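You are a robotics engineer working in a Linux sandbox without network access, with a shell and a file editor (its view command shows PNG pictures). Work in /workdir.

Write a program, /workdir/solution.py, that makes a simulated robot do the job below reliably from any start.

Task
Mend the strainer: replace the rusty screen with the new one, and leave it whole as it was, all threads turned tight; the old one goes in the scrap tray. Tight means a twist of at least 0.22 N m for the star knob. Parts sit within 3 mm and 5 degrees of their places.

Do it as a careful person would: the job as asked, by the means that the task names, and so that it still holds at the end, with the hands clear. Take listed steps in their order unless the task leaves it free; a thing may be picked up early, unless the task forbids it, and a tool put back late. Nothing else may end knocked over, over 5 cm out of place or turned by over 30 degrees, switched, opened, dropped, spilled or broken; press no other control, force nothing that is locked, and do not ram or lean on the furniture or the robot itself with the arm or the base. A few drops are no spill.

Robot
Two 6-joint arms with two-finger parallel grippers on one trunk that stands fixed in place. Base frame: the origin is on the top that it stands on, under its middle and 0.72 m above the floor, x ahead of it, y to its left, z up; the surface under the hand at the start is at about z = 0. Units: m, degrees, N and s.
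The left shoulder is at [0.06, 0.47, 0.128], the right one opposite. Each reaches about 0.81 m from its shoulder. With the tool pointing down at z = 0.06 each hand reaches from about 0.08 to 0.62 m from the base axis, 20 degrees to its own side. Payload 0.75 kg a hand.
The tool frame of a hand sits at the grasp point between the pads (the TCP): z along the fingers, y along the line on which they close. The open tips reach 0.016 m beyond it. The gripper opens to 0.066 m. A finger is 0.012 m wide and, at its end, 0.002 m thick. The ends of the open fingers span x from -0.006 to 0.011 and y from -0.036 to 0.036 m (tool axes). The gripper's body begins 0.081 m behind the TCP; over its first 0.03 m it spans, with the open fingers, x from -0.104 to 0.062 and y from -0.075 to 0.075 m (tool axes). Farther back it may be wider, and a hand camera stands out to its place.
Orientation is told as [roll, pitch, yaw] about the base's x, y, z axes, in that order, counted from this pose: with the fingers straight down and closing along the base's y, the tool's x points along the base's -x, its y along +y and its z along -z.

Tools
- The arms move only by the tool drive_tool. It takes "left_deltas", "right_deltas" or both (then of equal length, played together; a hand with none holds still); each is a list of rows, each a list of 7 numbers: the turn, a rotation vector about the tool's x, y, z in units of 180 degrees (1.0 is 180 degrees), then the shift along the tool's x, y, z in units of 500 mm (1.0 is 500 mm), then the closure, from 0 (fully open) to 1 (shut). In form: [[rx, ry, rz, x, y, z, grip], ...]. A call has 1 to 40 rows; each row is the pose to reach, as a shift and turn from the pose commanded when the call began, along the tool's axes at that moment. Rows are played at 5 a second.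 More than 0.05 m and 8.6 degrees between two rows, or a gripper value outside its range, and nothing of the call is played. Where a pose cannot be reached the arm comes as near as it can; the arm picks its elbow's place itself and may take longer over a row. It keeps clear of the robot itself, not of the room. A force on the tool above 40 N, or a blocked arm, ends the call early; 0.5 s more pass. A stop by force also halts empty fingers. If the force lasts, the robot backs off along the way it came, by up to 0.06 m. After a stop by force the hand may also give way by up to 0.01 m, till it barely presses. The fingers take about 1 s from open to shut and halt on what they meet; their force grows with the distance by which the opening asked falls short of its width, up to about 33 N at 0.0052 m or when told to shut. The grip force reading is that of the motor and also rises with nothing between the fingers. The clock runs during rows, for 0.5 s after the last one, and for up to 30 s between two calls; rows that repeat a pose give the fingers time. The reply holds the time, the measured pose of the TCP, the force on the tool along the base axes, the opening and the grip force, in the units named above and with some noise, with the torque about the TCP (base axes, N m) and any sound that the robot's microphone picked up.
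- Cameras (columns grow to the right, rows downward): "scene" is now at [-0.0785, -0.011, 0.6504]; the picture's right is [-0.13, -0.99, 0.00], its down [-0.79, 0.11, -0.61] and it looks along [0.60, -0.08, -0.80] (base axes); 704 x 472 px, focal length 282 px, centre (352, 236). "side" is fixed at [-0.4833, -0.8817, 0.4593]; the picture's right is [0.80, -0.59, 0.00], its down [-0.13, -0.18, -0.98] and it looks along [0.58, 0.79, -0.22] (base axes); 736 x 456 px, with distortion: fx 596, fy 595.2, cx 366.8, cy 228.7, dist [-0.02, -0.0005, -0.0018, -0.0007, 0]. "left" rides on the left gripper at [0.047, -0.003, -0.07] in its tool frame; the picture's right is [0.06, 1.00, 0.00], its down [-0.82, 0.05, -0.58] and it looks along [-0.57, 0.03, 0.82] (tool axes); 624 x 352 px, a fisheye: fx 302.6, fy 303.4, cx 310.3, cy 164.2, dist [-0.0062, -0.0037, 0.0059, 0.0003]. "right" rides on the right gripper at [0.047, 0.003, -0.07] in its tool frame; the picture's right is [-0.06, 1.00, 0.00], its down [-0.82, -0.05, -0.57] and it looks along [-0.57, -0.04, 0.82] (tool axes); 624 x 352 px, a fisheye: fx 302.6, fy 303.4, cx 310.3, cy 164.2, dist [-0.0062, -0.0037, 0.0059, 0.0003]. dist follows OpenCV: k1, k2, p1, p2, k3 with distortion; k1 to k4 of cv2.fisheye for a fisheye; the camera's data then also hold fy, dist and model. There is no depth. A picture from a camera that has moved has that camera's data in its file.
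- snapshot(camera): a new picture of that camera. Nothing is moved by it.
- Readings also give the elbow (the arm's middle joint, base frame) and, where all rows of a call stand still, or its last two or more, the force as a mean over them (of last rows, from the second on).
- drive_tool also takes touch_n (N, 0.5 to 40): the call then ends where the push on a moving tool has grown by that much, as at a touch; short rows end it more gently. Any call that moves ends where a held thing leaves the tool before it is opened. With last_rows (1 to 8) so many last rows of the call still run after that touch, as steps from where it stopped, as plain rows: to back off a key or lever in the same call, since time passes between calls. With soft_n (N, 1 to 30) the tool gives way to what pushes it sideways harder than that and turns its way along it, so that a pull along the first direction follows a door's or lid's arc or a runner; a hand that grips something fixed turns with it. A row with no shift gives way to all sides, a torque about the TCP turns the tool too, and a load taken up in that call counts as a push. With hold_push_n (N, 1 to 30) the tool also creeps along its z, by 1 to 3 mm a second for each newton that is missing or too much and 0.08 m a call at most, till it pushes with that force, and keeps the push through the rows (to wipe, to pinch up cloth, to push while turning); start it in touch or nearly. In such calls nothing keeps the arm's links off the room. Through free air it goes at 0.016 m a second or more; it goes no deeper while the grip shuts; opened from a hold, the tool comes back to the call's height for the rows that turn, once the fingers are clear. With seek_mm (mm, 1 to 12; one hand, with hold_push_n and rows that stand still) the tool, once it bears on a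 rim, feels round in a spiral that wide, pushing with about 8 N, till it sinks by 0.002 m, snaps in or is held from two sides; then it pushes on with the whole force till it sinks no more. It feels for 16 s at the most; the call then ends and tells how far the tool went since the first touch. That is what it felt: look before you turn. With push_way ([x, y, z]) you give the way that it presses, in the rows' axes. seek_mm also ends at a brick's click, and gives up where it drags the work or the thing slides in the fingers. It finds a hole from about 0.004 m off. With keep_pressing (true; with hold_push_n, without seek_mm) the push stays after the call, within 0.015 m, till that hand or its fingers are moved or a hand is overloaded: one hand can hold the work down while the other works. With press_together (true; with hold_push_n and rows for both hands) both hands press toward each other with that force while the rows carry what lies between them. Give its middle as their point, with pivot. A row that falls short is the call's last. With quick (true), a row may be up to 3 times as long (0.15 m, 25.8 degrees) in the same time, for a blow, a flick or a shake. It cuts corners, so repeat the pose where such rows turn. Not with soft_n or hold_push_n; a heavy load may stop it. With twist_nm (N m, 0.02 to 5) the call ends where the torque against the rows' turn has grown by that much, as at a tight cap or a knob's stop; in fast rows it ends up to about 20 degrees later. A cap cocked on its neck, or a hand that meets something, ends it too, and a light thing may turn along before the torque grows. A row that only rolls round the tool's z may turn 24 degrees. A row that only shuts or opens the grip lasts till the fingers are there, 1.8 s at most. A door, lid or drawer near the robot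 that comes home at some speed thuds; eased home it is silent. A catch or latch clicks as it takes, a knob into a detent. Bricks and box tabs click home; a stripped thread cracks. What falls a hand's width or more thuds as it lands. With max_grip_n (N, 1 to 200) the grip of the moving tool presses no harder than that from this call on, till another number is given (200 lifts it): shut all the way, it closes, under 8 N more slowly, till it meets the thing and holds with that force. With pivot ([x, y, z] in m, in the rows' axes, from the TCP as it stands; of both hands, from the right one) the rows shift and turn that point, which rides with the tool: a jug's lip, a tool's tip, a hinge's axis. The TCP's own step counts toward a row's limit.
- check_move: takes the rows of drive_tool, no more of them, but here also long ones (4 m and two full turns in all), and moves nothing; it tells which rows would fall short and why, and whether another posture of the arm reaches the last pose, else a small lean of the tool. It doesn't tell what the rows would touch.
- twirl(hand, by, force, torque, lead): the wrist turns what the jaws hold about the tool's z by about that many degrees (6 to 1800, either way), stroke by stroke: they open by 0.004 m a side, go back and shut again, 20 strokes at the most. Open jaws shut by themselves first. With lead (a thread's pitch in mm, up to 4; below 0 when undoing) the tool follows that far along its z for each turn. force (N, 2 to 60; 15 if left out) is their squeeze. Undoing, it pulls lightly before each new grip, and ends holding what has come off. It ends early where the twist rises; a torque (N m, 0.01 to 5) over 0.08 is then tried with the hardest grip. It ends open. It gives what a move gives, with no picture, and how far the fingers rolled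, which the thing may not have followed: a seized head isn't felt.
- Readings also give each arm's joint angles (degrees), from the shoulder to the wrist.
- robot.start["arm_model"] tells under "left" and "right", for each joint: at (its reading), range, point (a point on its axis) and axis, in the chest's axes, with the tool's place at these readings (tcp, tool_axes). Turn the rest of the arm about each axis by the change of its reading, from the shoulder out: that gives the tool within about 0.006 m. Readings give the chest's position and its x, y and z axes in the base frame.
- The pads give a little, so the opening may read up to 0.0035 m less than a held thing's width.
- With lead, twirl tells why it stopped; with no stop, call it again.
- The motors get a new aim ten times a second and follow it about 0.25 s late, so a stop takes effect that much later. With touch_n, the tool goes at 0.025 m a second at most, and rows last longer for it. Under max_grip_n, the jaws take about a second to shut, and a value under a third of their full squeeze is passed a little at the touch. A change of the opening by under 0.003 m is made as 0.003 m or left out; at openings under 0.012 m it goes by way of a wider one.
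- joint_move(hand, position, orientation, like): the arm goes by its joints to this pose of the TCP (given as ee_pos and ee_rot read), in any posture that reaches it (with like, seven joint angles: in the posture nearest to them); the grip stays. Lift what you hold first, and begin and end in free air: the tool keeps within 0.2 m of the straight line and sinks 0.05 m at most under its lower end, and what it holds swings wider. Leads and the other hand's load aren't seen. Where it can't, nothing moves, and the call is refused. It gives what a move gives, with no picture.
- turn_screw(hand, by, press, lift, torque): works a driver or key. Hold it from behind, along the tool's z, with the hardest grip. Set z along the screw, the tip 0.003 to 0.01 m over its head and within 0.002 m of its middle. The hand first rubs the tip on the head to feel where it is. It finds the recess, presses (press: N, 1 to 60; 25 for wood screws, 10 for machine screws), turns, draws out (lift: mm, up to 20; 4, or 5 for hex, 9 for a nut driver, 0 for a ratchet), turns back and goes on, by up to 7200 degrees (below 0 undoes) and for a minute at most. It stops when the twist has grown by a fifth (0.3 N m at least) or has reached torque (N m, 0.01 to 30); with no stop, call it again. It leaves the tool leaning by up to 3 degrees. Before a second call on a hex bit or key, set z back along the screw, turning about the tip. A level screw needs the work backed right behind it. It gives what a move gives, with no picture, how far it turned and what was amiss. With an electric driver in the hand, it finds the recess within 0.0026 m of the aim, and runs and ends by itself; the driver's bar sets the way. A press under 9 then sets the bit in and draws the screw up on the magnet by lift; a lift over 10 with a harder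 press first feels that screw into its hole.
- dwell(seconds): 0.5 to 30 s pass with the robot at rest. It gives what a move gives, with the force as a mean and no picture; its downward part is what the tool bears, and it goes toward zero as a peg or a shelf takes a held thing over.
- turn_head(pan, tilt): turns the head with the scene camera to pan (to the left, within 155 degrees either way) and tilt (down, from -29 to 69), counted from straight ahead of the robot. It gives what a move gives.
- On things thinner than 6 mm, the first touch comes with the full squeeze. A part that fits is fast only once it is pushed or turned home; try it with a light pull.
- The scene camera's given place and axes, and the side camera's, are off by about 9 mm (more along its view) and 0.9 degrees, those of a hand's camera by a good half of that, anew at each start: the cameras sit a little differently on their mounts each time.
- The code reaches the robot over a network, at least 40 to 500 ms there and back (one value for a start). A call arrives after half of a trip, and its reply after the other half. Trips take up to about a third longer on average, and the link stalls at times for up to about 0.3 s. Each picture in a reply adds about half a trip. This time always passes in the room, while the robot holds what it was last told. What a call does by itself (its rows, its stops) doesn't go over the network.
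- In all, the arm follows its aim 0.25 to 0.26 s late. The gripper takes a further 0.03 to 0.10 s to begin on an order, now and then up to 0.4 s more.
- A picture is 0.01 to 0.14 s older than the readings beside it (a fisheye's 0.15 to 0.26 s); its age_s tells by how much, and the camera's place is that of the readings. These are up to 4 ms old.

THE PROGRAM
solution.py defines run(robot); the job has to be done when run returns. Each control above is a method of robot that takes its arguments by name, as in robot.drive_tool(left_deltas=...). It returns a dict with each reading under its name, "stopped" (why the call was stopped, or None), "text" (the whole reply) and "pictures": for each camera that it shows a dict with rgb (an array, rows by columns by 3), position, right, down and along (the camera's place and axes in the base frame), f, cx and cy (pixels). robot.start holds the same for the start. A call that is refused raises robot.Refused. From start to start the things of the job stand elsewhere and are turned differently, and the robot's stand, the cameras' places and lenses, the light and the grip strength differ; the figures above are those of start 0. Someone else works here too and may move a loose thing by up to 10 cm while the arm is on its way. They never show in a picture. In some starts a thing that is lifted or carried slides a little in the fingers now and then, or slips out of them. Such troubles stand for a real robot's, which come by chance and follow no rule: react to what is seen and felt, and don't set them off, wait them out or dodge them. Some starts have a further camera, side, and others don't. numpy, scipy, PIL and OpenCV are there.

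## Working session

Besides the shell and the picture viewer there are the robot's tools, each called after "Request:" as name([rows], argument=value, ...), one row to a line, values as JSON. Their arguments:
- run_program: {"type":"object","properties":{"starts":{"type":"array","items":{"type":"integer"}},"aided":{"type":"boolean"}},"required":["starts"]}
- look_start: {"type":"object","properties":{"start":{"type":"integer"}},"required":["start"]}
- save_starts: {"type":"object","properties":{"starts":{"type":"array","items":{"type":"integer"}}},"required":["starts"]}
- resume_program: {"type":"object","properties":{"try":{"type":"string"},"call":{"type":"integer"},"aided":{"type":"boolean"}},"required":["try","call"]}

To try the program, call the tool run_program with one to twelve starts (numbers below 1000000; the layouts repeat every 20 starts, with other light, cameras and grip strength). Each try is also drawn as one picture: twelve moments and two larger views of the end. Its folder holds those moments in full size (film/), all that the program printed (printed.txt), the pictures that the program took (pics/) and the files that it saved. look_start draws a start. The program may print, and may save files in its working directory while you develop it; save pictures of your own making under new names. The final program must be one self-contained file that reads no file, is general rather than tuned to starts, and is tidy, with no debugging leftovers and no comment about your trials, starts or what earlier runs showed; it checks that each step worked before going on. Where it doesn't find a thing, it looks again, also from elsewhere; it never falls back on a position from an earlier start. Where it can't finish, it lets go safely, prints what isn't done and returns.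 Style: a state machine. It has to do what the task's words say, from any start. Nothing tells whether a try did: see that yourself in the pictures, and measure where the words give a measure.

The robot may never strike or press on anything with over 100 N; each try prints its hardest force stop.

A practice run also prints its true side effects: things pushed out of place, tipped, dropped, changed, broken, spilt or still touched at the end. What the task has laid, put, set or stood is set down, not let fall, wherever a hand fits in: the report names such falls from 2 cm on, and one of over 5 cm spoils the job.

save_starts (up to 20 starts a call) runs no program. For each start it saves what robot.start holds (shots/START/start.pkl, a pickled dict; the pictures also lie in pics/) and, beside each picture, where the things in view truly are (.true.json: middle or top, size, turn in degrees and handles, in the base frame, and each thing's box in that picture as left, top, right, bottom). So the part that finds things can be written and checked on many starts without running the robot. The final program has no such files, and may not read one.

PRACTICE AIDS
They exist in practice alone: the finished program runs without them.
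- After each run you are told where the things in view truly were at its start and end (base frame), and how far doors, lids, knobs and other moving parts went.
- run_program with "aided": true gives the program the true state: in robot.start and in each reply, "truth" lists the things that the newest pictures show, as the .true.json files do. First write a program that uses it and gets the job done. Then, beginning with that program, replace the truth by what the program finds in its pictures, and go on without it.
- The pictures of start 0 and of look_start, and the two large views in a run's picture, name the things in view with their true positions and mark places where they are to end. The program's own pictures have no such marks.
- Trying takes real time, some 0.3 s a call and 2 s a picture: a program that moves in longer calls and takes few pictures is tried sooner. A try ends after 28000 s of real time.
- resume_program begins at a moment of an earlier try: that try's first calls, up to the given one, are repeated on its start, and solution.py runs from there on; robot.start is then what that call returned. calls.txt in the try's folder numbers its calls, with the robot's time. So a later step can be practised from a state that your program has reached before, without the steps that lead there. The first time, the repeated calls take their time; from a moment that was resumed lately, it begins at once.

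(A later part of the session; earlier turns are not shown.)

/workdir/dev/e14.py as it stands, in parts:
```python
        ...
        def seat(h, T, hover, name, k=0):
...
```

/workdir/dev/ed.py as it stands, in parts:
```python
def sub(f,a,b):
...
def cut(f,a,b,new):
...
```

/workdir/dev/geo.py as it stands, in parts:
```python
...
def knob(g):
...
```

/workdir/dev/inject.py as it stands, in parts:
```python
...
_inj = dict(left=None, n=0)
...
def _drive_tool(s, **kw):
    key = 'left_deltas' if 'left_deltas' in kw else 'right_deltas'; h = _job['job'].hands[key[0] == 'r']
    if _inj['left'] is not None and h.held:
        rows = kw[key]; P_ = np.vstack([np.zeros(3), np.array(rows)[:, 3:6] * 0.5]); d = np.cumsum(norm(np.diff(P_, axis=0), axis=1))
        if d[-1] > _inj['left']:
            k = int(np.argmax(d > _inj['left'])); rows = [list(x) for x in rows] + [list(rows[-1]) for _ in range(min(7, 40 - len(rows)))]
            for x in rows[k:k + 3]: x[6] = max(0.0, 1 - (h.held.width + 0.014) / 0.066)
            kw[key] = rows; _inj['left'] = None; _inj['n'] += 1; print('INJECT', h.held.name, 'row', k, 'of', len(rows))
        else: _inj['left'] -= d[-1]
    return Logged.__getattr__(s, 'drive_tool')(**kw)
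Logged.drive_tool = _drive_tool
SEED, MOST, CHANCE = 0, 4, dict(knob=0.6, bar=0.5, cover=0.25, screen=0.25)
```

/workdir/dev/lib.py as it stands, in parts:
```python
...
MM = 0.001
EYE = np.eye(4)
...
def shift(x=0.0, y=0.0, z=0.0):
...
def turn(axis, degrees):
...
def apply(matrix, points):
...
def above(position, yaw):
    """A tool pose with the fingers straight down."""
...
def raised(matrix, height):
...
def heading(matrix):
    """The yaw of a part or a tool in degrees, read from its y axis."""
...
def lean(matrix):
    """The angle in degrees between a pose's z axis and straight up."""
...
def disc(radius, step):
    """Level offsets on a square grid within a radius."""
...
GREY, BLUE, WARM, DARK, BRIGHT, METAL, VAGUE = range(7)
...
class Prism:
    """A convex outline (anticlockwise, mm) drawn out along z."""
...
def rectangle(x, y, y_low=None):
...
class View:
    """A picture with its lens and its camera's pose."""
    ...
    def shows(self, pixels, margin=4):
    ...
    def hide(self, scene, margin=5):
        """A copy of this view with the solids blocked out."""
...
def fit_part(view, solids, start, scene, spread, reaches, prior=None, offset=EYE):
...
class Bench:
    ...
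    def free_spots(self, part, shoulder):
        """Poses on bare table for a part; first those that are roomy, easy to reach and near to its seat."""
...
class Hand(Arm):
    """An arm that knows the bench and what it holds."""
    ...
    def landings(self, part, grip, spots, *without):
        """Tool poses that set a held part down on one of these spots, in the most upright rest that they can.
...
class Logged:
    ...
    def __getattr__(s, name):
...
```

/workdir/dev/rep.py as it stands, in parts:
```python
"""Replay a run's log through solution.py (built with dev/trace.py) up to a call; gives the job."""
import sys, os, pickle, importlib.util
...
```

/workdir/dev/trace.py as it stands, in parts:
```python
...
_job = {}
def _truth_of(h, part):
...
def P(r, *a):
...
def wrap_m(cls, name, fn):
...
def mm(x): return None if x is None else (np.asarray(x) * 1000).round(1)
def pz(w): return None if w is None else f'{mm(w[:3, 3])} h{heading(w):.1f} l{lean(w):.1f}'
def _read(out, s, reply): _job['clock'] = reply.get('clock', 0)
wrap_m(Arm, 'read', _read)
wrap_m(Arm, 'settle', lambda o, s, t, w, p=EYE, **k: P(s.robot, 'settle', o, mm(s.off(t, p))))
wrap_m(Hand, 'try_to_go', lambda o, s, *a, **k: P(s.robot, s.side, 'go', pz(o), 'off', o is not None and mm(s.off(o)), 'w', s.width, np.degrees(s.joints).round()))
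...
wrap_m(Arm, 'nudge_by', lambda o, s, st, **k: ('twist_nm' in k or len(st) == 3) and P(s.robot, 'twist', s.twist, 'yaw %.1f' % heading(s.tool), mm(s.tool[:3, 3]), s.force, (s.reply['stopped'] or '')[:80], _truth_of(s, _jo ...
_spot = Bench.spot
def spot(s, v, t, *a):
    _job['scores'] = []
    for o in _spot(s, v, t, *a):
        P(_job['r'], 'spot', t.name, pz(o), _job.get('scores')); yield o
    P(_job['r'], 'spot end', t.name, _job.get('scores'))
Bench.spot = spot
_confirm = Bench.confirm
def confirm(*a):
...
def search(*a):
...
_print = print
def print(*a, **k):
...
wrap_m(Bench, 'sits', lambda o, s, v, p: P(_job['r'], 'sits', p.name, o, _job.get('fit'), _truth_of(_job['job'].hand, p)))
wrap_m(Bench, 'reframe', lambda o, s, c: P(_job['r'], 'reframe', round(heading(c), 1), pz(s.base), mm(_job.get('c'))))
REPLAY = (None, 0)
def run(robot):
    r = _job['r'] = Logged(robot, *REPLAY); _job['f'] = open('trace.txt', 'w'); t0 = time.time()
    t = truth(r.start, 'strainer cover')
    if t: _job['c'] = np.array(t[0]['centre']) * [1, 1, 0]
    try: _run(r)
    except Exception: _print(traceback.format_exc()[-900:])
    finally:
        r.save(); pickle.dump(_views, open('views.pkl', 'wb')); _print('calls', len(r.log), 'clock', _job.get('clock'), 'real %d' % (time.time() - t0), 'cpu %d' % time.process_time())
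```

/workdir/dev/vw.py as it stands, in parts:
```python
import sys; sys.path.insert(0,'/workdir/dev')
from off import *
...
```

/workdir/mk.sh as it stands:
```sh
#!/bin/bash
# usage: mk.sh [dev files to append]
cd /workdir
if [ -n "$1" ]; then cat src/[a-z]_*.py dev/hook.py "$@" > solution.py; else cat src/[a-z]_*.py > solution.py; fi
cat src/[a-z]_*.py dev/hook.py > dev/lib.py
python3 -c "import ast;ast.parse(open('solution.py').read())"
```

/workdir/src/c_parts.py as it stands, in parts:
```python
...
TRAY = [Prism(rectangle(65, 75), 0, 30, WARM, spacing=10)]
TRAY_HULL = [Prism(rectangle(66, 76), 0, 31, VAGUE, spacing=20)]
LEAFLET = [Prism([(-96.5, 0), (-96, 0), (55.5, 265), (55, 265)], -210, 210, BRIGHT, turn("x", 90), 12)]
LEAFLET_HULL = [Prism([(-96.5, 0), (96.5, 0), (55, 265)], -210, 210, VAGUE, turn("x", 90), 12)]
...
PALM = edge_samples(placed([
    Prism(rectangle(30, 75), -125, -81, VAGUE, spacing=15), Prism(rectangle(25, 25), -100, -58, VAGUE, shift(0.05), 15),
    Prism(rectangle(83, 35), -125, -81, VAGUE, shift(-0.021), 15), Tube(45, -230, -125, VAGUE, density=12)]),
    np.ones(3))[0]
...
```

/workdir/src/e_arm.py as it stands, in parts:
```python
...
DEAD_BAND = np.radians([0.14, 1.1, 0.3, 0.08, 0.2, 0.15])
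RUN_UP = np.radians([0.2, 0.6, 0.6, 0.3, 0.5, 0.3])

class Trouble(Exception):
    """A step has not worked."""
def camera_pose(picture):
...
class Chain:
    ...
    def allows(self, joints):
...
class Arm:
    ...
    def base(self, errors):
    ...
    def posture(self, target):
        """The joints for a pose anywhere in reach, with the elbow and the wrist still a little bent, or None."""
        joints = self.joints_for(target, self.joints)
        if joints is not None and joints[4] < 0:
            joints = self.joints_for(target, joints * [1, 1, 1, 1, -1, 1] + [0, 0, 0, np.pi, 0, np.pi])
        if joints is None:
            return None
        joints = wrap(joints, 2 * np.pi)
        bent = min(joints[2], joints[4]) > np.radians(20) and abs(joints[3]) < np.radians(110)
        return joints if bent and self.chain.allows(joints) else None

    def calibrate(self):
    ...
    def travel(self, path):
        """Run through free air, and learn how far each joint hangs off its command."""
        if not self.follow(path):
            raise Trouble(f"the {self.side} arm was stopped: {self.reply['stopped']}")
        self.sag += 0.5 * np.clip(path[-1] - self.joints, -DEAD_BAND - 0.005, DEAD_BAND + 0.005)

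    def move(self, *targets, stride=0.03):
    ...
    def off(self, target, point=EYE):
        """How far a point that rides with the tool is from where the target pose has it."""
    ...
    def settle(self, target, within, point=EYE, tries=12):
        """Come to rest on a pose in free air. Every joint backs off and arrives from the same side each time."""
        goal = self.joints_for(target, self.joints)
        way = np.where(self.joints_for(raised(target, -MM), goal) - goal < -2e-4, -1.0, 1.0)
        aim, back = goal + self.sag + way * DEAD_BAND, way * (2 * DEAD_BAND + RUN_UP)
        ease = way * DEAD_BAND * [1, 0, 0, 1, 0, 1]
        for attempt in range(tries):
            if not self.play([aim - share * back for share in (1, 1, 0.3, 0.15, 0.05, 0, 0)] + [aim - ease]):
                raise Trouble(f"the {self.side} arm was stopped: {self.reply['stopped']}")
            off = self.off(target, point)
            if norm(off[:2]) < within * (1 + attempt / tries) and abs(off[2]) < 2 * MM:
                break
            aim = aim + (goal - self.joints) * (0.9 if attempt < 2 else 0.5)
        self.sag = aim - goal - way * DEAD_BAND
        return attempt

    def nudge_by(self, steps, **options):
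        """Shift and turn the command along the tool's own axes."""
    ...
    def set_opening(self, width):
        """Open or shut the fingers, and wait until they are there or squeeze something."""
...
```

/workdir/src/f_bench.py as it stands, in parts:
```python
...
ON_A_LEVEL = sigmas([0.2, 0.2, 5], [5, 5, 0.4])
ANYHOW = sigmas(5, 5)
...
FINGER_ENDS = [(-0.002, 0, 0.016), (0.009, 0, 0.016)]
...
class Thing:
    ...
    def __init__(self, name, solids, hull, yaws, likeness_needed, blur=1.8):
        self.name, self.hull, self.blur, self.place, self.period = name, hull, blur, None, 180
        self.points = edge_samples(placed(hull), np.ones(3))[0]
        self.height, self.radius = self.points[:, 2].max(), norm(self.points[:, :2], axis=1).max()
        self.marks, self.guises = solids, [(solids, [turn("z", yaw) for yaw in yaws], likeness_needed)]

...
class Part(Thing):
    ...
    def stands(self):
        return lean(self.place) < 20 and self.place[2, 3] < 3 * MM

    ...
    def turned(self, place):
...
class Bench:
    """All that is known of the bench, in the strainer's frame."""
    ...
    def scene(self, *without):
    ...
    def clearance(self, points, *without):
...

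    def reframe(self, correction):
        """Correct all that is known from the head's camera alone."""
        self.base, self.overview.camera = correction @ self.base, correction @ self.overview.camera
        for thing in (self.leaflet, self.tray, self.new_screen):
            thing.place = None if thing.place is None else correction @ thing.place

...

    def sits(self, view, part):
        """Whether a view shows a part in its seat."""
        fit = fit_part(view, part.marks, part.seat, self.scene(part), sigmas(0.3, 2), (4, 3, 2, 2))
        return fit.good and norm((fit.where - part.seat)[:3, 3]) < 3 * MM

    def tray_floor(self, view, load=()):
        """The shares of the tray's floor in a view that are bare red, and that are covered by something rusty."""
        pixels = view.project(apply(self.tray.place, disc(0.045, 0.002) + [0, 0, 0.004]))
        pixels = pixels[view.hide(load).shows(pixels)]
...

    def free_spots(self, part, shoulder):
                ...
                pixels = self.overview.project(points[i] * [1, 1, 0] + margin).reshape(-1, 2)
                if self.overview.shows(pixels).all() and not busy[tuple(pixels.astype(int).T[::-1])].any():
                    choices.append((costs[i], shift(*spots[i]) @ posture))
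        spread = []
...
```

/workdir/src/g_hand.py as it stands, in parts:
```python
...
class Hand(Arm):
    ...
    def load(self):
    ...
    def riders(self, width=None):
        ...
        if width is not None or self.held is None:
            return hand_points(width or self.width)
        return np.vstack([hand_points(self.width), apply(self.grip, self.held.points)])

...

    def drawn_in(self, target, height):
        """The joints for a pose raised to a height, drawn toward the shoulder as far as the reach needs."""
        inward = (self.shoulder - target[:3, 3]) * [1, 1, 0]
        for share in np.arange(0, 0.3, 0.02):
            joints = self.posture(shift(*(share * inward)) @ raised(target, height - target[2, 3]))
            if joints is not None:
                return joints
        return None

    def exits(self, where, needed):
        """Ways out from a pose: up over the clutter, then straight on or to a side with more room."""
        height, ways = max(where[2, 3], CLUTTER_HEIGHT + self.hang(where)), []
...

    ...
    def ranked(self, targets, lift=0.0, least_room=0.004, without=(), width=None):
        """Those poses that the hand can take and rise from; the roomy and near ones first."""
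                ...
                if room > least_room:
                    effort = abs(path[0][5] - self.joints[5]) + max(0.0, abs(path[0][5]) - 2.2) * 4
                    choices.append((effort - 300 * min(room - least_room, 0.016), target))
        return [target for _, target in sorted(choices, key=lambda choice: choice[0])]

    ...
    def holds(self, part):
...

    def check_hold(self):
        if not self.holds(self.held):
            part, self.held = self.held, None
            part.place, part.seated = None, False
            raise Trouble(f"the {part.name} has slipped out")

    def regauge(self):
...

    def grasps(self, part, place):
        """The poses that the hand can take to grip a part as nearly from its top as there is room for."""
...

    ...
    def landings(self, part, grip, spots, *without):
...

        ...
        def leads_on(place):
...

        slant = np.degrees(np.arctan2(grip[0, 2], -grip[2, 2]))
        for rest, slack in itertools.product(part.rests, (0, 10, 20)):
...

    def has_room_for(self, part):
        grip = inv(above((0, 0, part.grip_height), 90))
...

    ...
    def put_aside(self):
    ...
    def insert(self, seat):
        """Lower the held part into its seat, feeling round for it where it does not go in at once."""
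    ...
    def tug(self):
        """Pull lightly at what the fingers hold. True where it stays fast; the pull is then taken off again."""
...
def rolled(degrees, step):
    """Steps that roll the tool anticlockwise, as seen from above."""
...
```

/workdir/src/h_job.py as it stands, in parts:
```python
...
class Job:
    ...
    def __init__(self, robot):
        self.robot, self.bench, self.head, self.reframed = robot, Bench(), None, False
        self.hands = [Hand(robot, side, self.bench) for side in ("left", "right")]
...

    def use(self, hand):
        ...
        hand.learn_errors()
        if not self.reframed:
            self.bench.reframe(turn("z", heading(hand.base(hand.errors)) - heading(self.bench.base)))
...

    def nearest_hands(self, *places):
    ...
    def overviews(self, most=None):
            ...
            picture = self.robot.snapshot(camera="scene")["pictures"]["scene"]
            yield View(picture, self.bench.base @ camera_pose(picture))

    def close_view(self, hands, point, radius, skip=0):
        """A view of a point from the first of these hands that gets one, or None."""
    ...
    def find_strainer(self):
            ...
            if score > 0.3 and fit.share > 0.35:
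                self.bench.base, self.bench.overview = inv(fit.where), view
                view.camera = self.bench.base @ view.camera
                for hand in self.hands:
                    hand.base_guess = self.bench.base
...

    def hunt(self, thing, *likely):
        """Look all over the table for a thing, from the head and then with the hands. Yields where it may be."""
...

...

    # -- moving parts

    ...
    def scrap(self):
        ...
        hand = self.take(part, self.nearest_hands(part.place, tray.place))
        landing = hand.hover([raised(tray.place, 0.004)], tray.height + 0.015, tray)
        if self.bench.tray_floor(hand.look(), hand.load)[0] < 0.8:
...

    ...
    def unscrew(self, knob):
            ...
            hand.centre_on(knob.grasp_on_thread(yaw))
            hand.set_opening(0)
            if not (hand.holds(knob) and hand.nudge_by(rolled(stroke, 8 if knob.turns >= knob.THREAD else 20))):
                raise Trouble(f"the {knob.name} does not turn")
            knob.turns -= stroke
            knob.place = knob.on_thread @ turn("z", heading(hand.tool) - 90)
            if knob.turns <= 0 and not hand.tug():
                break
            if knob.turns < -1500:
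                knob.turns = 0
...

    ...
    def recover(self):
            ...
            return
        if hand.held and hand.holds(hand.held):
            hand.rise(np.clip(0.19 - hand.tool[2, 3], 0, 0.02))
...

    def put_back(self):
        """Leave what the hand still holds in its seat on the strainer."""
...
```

```bash
cd /workdir && python3 - <<'E'
import pickle,glob,re,collections
c=collections.Counter()
for r in sorted(glob.glob('runs/022_*')):
    for i,e in enumerate(pickle.load(open(r+'/log.pkl','rb'))):
        m=re.search(r'joint (\d) at its end.*',e[2].get('text','')) if i else None
        if m: print(r,i,m.group(0)[:90],e[2]['left_joint angles'])
E
python3 - <<'E'
import sys; sys.path.insert(0,'/workdir/dev')
from ed import *
f='src/c_parts.py'
sub(f,'''TRAY_HULL = [Prism(rectangle(66, 76), 0, 31, VAGUE, spacing=20)]
''','''TRAY_HULL = [Prism(rectangle(x, y + 1, y - 7), 0, 31, VAGUE, turn("z", yaw), 20)
             for x, y, yaw in ((66, 75, 0), (76, 65, 90), (66, 75, 180), (76, 65, 270))]
TRAY_FLOOR = 0.004
''')
f='src/e_arm.py'
sub(f,'''        bent = min(joints[2], joints[4]) > np.radians(20) and abs(joints[3]) < np.radians(110)
        return joints if bent and self.chain.allows(joints) else None
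''','''        elbow, roll, wrist = np.degrees(joints[2:5])
        return joints if 20 < elbow < 156 and abs(roll) < 110 and wrist > 20 and self.chain.allows(joints) else None
''')
sub(f,'''with the elbow and the wrist still a little bent, or None."""''','''with the elbow and the wrist off their ends, or None."""''')
sub(f,'''        self.sag = aim - goal - way * DEAD_BAND
        return attempt
''','''        if norm(off) > 5 * MM:
            raise Trouble(f"the {self.side} hand does not get to its place")
        self.sag = aim - goal - way * DEAD_BAND
''')
f='src/f_bench.py'
sub(f,'''        self.name, self.hull, self.blur, self.place, self.period = name, hull, blur, None, 180
''','''        self.name, self.hull, self.blur, self.period = name, hull, blur, 180
        self.place, self.last_seen = None, np.zeros(3)
''')
cut(f,'''    def reframe(self''','''    def sits(''','''    def level(self, point):
        """The height of the table, or of the tray's floor, under a point."""
        inside = self.tray.place is not None and (abs(apply(inv(self.tray.place), point)[:2]) < (0.06, 0.07)).all()
        return TRAY_FLOOR if inside else 0.0

    def may_be_at(self, thing, where):
        """False for a pose on the table that is inside something else, or far behind the robot."""
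        middle = apply(where, [[0, 0, thing.height / 2]])
        return not isinstance(thing, Part) or (
            apply(inv(self.base), middle)[0, 0] > -0.15 and self.clearance(middle, thing)[0] > 0.006)

    def spot(self, view, thing, centre, radius, guises=None):
        """The rough poses in which a thing seems to lie on the table within a radius, the likeliest first."""
        view, found = view.hide(self.scene(thing)), []
        for solids, postures, likeness_needed in thing.guises[:guises]:
            score, where = search(view, solids, postures, np.array([centre[0], centre[1], 0]), radius, thing.blur)
            if score > likeness_needed and self.may_be_at(thing, where):
                found.append((score, where))
        return [where for _, where in sorted(found, key=lambda entry: -entry[0])]

    def confirm(self, view, thing, expected):
        """The exact pose of a thing that lies about where it is expected, or None."""
        foot, best, result = thing.foot(expected), 0.0, None
        aloft = foot[2] > 0.012
        if not aloft:
            foot[2] = 0 if thing is self.tray else self.level(foot)
        for solids, postures, likeness_needed in thing.guises:
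            score, where = search(view, solids, postures, foot, 0.012, min(thing.blur, 1.4))
            upright = lean(where) < 20
            if upright:
                where = where @ turn("z", thing.period * round((heading(expected) - heading(where)) / thing.period))
            level = shift(*thing.foot(where))
            offset = inv(level) @ where
            fit = fit_part(view, thing.marks if upright else solids, level, self.scene(thing),
                           ANYHOW if aloft else ON_A_LEVEL, (6, 4, 2, 2), offset=offset)
            alike = fit.good and score > 0.6 * likeness_needed if upright else (
                fit.share > 0.35 and score > max(best, likeness_needed))
            if alike and (fit.share > 0.77 if aloft else self.may_be_at(thing, where)):
                result = fit.where @ offset
                if fit.share > 0.85:
                    break
            best = score
        return result

''')
sub(f,'''disc(0.045, 0.002) + [0, 0, 0.004]''','''disc(0.045, 0.002) + [0, 0, TRAY_FLOOR]''')
sub(f,'''                if self.overview.shows(pixels).all() and not busy[tuple(pixels.astype(int).T[::-1])].any():
''','''                bare = self.overview.shows(pixels).all() and not busy[tuple(pixels.astype(int).T[::-1])].any()
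                if bare and not self.level(spots[i]):
''')
sub(f,'''        return lean(self.place) < 20 and self.place[2, 3] < 3 * MM''','''        return lean(self.place) < 20 and self.place[2, 3] < 2.8 * MM''')
f='src/g_hand.py'
cut(f,'''    def drawn_in(self''','''    def exits(''','''    def drawn_in(self, target, height):
        """The joints for a pose raised to a height; drawn toward the shoulder and straightened as the reach needs."""
        inward = (self.shoulder - target[:3, 3]) * [1, 1, 0]
        for where in [target] + [above(target[:3, 3], heading(target))] * int(lean(target) < 174):
            for share in np.arange(0, 0.3, 0.02):
                joints = self.posture(shift(*(share * inward)) @ raised(where, height - target[2, 3]))
                if joints is not None:
                    return joints
        return None

''')
sub(f,'''                    effort = abs(path[0][5] - self.joints[5]) + max(0.0, abs(path[0][5]) - 2.2) * 4
''','''                    strain = np.maximum(0, np.abs(path[0][2:]) - np.radians([145, 30, 110, 125])).sum()
                    effort = abs(path[0][5] - self.joints[5]) + 4 * strain
''')
sub(f,'''    def check_hold(self):
        if not self.holds(self.held):
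            part, self.held = self.held, None
            part.place, part.seated = None, False
            raise Trouble(f"the {part.name} has slipped out")
''','''    def check_hold(self):
        part = self.held
        if not self.holds(part):
            self.held, part.last_seen = None, self.tool[:3, 3]
            raise Trouble(f"the {part.name} has slipped out")
''')
cut(f,'''        slant = np.degrees(np.arctan2(grip''','''    def has_room_for''','''        def touching_down(tilt):
            tool = above(np.zeros(3), 90) @ turn("y", tilt)
            return shift(*-part.foot(tool @ grip)) @ tool

        slant = np.degrees(np.arctan2(grip[0, 2], -grip[2, 2]))
        for rest, slack in itertools.product(part.rests, (0, 10, 20)):
            tilt = slant - np.copysign(rest, slant)
            level = touching_down(tilt - np.copysign(slack, tilt))
            at_rest = inv(level) @ touching_down(tilt) @ grip
            if slack <= abs(tilt) and min(apply(level, FINGER_ENDS)[:, 2].min(),
                                          apply(level, PALM)[:, 2].min() - 0.012) > 0:
                for spot in spots:
                    tools = self.ranked([where @ level for where in part.turned(spot)], 0.07, 0.012, without,
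                                        part.opening)
                    yield from itertools.islice(
                        (tool for tool in tools if rest in part.upright or leads_on(tool @ at_rest)), 1)

''')
f='src/h_job.py'
cut(f,'''        if not self.reframed:''','''        return hand
''','''        self.bench.base = hand.base(hand.errors)
''')
sub(f,'self.robot, self.bench, self.head, self.reframed = robot, Bench(), None, False','self.robot, self.bench, self.head, self.head_base = robot, Bench(), None, EYE')
sub(f,'yield View(picture, self.bench.base @ camera_pose(picture))','yield View(picture, self.head_base @ camera_pose(picture))')
sub(f,'''                self.bench.base, self.bench.overview = inv(fit.where), view
                view.camera = self.bench.base @ view.camera
''','''                self.bench.base = self.head_base = inv(fit.where)
                self.bench.overview, view.camera = view, self.head_base @ view.camera
''')
cut(f,'''    def hunt(self''','''    # -- moving parts''','''    def scan(self, thing, centre):
        """Where a thing may lie, as a hand sees it from high over a point of the table."""
        centre = centre * [1, 1, 0]
        view = self.close_view(self.nearest_hands(shift(*centre)), centre + [0, 0, 0.13], 0.05)
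        return [] if view is None else self.bench.spot(view, thing, centre, 0.2)

    def hunt(self, thing):
        """Look all over the table for a thing, from the head and then with the hands. Yields where it may be."""
        bench = self.bench
        if thing is bench.leaflet:
            for view in self.overviews():
                yield from bench.spot(view, thing, (0.2, 0), 0.42)
            return
        for view in self.overviews(2):
            yield from bench.spot(view, thing, (0.05, 0), 0.42, 1)
        for centre in sorted(disc(0.42, 0.16), key=lambda centre: norm(centre - thing.last_seen)):
            if apply(inv(bench.base), centre)[0] > -0.1:
                yield from self.scan(thing, centre)

    def guesses(self, thing):
        """Yields where a thing may be: where it was, on the strainer if it slipped out there, near by, anywhere."""
        if thing.place is not None:
            thing.last_seen = thing.place[:3, 3]
            yield thing.place
        if isinstance(thing, Part) and norm((thing.last_seen - thing.seat[:3, 3])[:2]) < 0.04:
            yield from (raised(thing.seat, thing.entry * share) for share in (1, 0, 0.5))
        yield from self.scan(thing, thing.last_seen)
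        yield from self.hunt(thing)

    def locate(self, thing, *goals):
        """Make sure where a thing is, from close by. Gives the view that shows it."""
        for guess in self.guesses(thing):
            top = np.r_[thing.foot(guess)[:2], apply(guess, thing.points)[:, 2].max()]
            for skip in (0, 3):
                thing.place = guess
                view = self.close_view(self.nearest_hands(guess, *goals), top, thing.radius, skip)
                thing.place = None if view is None else self.bench.confirm(view, thing, guess)
                if thing.place is not None:
                    return view
        raise Trouble(f"the {thing.name} is not to be found")

''')
sub(f,'''[raised(tray.place, 0.004)]''','''[raised(tray.place, TRAY_FLOOR)]''')
sub(f,'''            hand.set_opening(0)
            if not (hand.holds(knob) and hand.nudge_by(rolled(stroke, 8 if knob.turns >= knob.THREAD else 20))):
                raise Trouble(f"the {knob.name} does not turn")
''','''            hand.set_opening(0)
            if not hand.holds(knob):
                raise Trouble(f"the fingers missed the {knob.name}")
            if knob.turns == 0 and not hand.tug():
                break
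            if not hand.nudge_by(rolled(stroke, 8 if knob.turns >= knob.THREAD else 20)):
                raise Trouble(f"the {knob.name} does not turn")
''')
cut(f,'''        if hand.held and hand.holds(hand.held):''','''    def put_back''','''        if hand.held:
            hand.check_hold()
            hand.back_off(0.19, 0.02)
            hand.put_aside()
        else:
            hand.set_opening(max(hand.width, 0.05))
            hand.back_off(0.17, 0.045)

''')
f='src/g_hand.py'
sub(f,'''    def grasps(self, part, place):''','''    def back_off(self, height, most):
        """Rise straight toward a height, as far as the reach allows."""
        for rise in np.arange(min(height - self.tool[2, 3], most), 0, -0.01):
            if self.posture(raised(self.tool, rise)) is not None:
                return self.rise(rise)

    def grasps(self, part, place):''')
f='dev/trace.py'
cut(f,'_spot = Bench.spot','_confirm = Bench.confirm','''_spot = Bench.spot
def spot(s, v, t, *a):
    _job['scores'] = []; o = _spot(s, v, t, *a)
    P(_job['r'], 'spot', t.name, [pz(x) for x in o], _job.get('scores'), _truth_of(_job['job'].hand, t)); return o
Bench.spot = spot
''')
cut(f,"wrap_m(Bench, 'reframe'","REPLAY = (","")
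sub(f,"'settle', o, mm","'settle', mm")
sub(f,'''def _read(out, s, reply): _job['clock'] = reply.get('clock', 0)''','''class Late(BaseException): pass
LIMIT = 2400
def _read(out, s, reply):
    _job['clock'] = reply.get('clock', 0)
    if _job['clock'] > LIMIT: raise Late()''')
sub(f,'''    except Exception: _print''','''    except Late: _print('LATE')
    except Exception: _print''')
f='dev/inject.py'
cut(f,'''            k = int(np.argmax''','''        else: _inj['left'] -=''','''            k = int(np.argmax(d > _inj['left'])); n = len(rows); rows = [list(x) for x in rows[:min(k + 3, 33)]]; rows += [list(rows[-1]) for _ in range(7)]
            for x in rows[k:k + 3]: x[6] = max(0.0, 1 - (h.held.width + 0.014) / 0.066)
            kw[key] = rows; _inj['left'] = None; _inj['n'] += 1; print('INJECT', h.held.name, 'row', k, 'of', n)
            out = Logged.__getattr__(s, 'drive_tool')(**kw); out['stopped'] = 'injected'; return out
''')
sub(f,"SEED, MOST, CHANCE = 0, 4, dict(knob=0.6, bar=0.5, cover=0.25, screen=0.25)","SEED, MOST, CHANCE = 0, 3, dict(knob=0.4, bar=0.2, cover=0.4, screen=0.5)")
E
grep -n "def recover" -A16 src/h_job.py
```

```text
runs/022_start13 1024 joint 5 at its end (1 is at the shoulder); short by 0.011 m and 2.0 degrees) [117.1, 13.6, 0.0, 43.3, 1.0, 125.2, 45.0]
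runs/022_start13 1027 joint 5 at its end (1 is at the shoulder); short by 0.04 m and 5.0 degrees) [117.1, 13.9, 0.0, 42.1, 1.2, 125.5, 45.3]
runs/022_start13 1076 joint 5 at its end (1 is at the shoulder); short by 0.016 m and 3.0 degrees) [113.4, 15.8, 0.0, 41.6, 2.3, 125.5, 41.4]
runs/022_start13 1079 joint 5 at its end (1 is at the shoulder); short by 0.041 m and 5.0 degrees) [113.5, 16.5, 0.0, 40.6, 2.7, 125.9, 41.5]
runs/022_start13 1080 joint 5 at its end (1 is at the shoulder); short by 0.008 m and 1.0 degrees) [113.5, 16.5, 0.0, 42.6, 3.1, 125.7, 41.5]
runs/022_start13 1088 joint 5 at its end (1 is at the shoulder); short by 0.01 m and 2.0 degrees) [117.3, 15.5, 0.0, 43.7, 3.5, 125.6, 40.9]
runs/022_start13 1090 joint 5 at its end (1 is at the shoulder); short by 0.033 m and 6.0 degrees) [118.7, 14.3, 0.0, 45.0, 4.0, 125.6, 39.5]
runs/022_start13 1096 joint 5 at its end (1 is at the shoulder); short by 0.037 m and 8.0 degrees) [124.1, 12.8, 0.0, 46.2, 4.4, 125.8, 37.3]
runs/022_start13 1099 joint 5 at its end (1 is at the shoulder); short by 0.033 m and 6.0 degrees) [124.7, 12.0, 0.0, 47.1, 4.6, 125.7, 37.1]
runs/022_start13 1102 joint 5 at its end (1 is at the shoulder); short by 0.021 m and 3.0 degrees) [126.8, 9.5, 0.0, 49.3, 5.2, 125.7, 36.8]
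runs/022_start13 1104 joint 5 at its end (1 is at the shoulder); short by 0.033 m and 7.0 degrees) [127.5, 9.1, 0.0, 49.5, 5.2, 125.6, 36.8]
runs/022_start13 1113 joint 5 at its end (1 is at the shoulder); short by 0.031 m and 8.0 degrees) [131.7, 6.3, 0.0, 52.2, 6.2, 125.8, 34.0]
runs/022_start13 1116 joint 5 at its end (1 is at the shoulder); short by 0.036 m and 8.0 degrees) [131.8, 6.1, 0.0, 52.4, 6.2, 125.8, 33.5]
runs/022_start13 1118 joint 5 at its end (1 is at the shoulder); short by 0.023 m and 5.0 degrees) [132.5, 4.4, 0.0, 53.6, 6.5, 125.8, 32.2]
runs/022_start13 1124 joint 5 at its end (1 is at the shoulder); short by 0.018 m and 5.0 degrees) [133.3, 3.2, 0.0, 54.7, 7.0, 125.7, 30.5]
runs/022_start13 1127 joint 5 at its end (1 is at the shoulder); short by 0.042 m and 3.0 degrees) [133.5, 2.6, 0.0, 55.2, 7.0, 125.7, 30.4]
runs/022_start13 1134 joint 5 at its end (1 is at the shoulder); short by 0.011 m and 6.0 degrees) [133.4, 1.7, 0.0, 56.1, 7.4, 125.7, 27.4]
282:    def recover(self):
283-        """Get the working hand empty and up into free air."""
284-        hand = self.hand
285-        if hand.parked or self.bench.overview is None:
286-            return
287-        if hand.held:
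288-            hand.check_hold()
289-            hand.back_off(0.19, 0.02)
290-            hand.put_aside()
291-        else:
292-            hand.set_opening(max(hand.width, 0.05))
293-            hand.back_off(0.17, 0.045)
294-
295-    def put_back(self):
296-        """Leave what the hand still holds in its seat on the strainer."""
297-        hand, part = self.hand, self.hand.held
298-        if part:
```

```bash
cd /workdir && python3 - <<'E'
import sys; sys.path.insert(0,'/workdir/dev')
from ed import *
f='src/e_arm.py'
sub(f,'''        return joints if 20 < elbow < 156 and abs(roll) < 110 and wrist > 20 and self.chain.allows(joints) else None
''','''        easy = 20 < elbow < 156 and abs(roll) < 110 and 20 < wrist < 120 and np.degrees(abs(joints[5])) < 170
        return joints if easy and self.chain.allows(joints) else None
''')
sub(f,'''        self.sag += 0.5 * np.clip(path[-1] - self.joints, -DEAD_BAND - 0.005, DEAD_BAND + 0.005)
''','''        shortfall = np.clip(path[-1] - self.joints, -DEAD_BAND - 0.005, DEAD_BAND + 0.005)
        self.sag = np.clip(self.sag + 0.5 * shortfall, -MOST_SAG, MOST_SAG)
''')
sub(f,'''RUN_UP = np''','''MOST_SAG = np.radians(4)
RUN_UP = np''')
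f='dev/trace.py'
sub(f,"'settle', mm(s.off(t, p))","'settle', mm(s.off(t, p)), np.degrees(s.sag).round(1)")
E
./mk.sh dev/trace.py dev/inject.py; cat > dev/t38.py <<'E'
from vw import *
import time
log=pickle.load(open('runs/022_start11/log.pkl','rb'))
class R: start=log[0][2]
for e,v,b in load('022_start11'):
    if e['call']==116: break
b.overview=View(log[0][2]['pictures']['scene'], b.base@camera_pose(log[0][2]['pictures']['scene']))
h=Hand(R,'left',b); h.base_guess=b.base; k=b.knobs[1]
k.place=b.confirm(v,k,k.place); print(pz(k.place))
for i in range(4):
    t=time.time(); g=h.grasps(k,k.place)[0]; grip=inv(g)@k.place; print('grasp',pz(g),np.degrees(h.posture(g)).round(), round(time.time()-t,1))
    k.place=None; t=time.time(); L=next(h.landings(k,grip,b.free_spots(k,h.shoulder))); print('land',pz(L),np.degrees(h.posture(L)).round(),pz(L@grip),round(time.time()-t,1))
    p=L@grip; l=lean(p); rest=min(k.rests,key=lambda r:abs(r-l))
    if rest==0: break
    ax=p[:3,2]; yaw=np.degrees(np.arctan2(ax[1],ax[0]))+90
    q=turn('z',yaw)@turn('x',rest)@turn('z',30); k.place=shift(*k.foot(p)[:2])@shift(*-k.foot(q))@q; print('rest',pz(k.place),ax.round(2),q[:3,2].round(2))
E
python3 dev/t38.py
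```

```text
[117.2 223.3  22.8] h165.6 l179.9
grasp [123.3 225.   17. ] h15.6 l140.0 [ 29.  22. 113.  27.  77.  30.] 0.1
land [ 96.2 217.8  25.5] h30.0 l139.9 [ 76.  10. 132. -45.  61. 137.] [ 90.2 214.4  20.1] h-155.8 l100.0 0.6
rest [ 90.1 214.3  16.4] h-150.0 l90.0 [ 0.85  0.49 -0.17] [0.87 0.5  0.  ]
grasp [107.3 224.2  24.1] h30.0 l140.0 [ 27.  16. 122.  35.  71.  36.] 0.0
land [ 94.7 217.   22.7] h30.0 l140.0 [ 76.  10. 132. -45.  60. 137.] [ 98.3 219.    1.8] h150.4 l10.0 0.5
```

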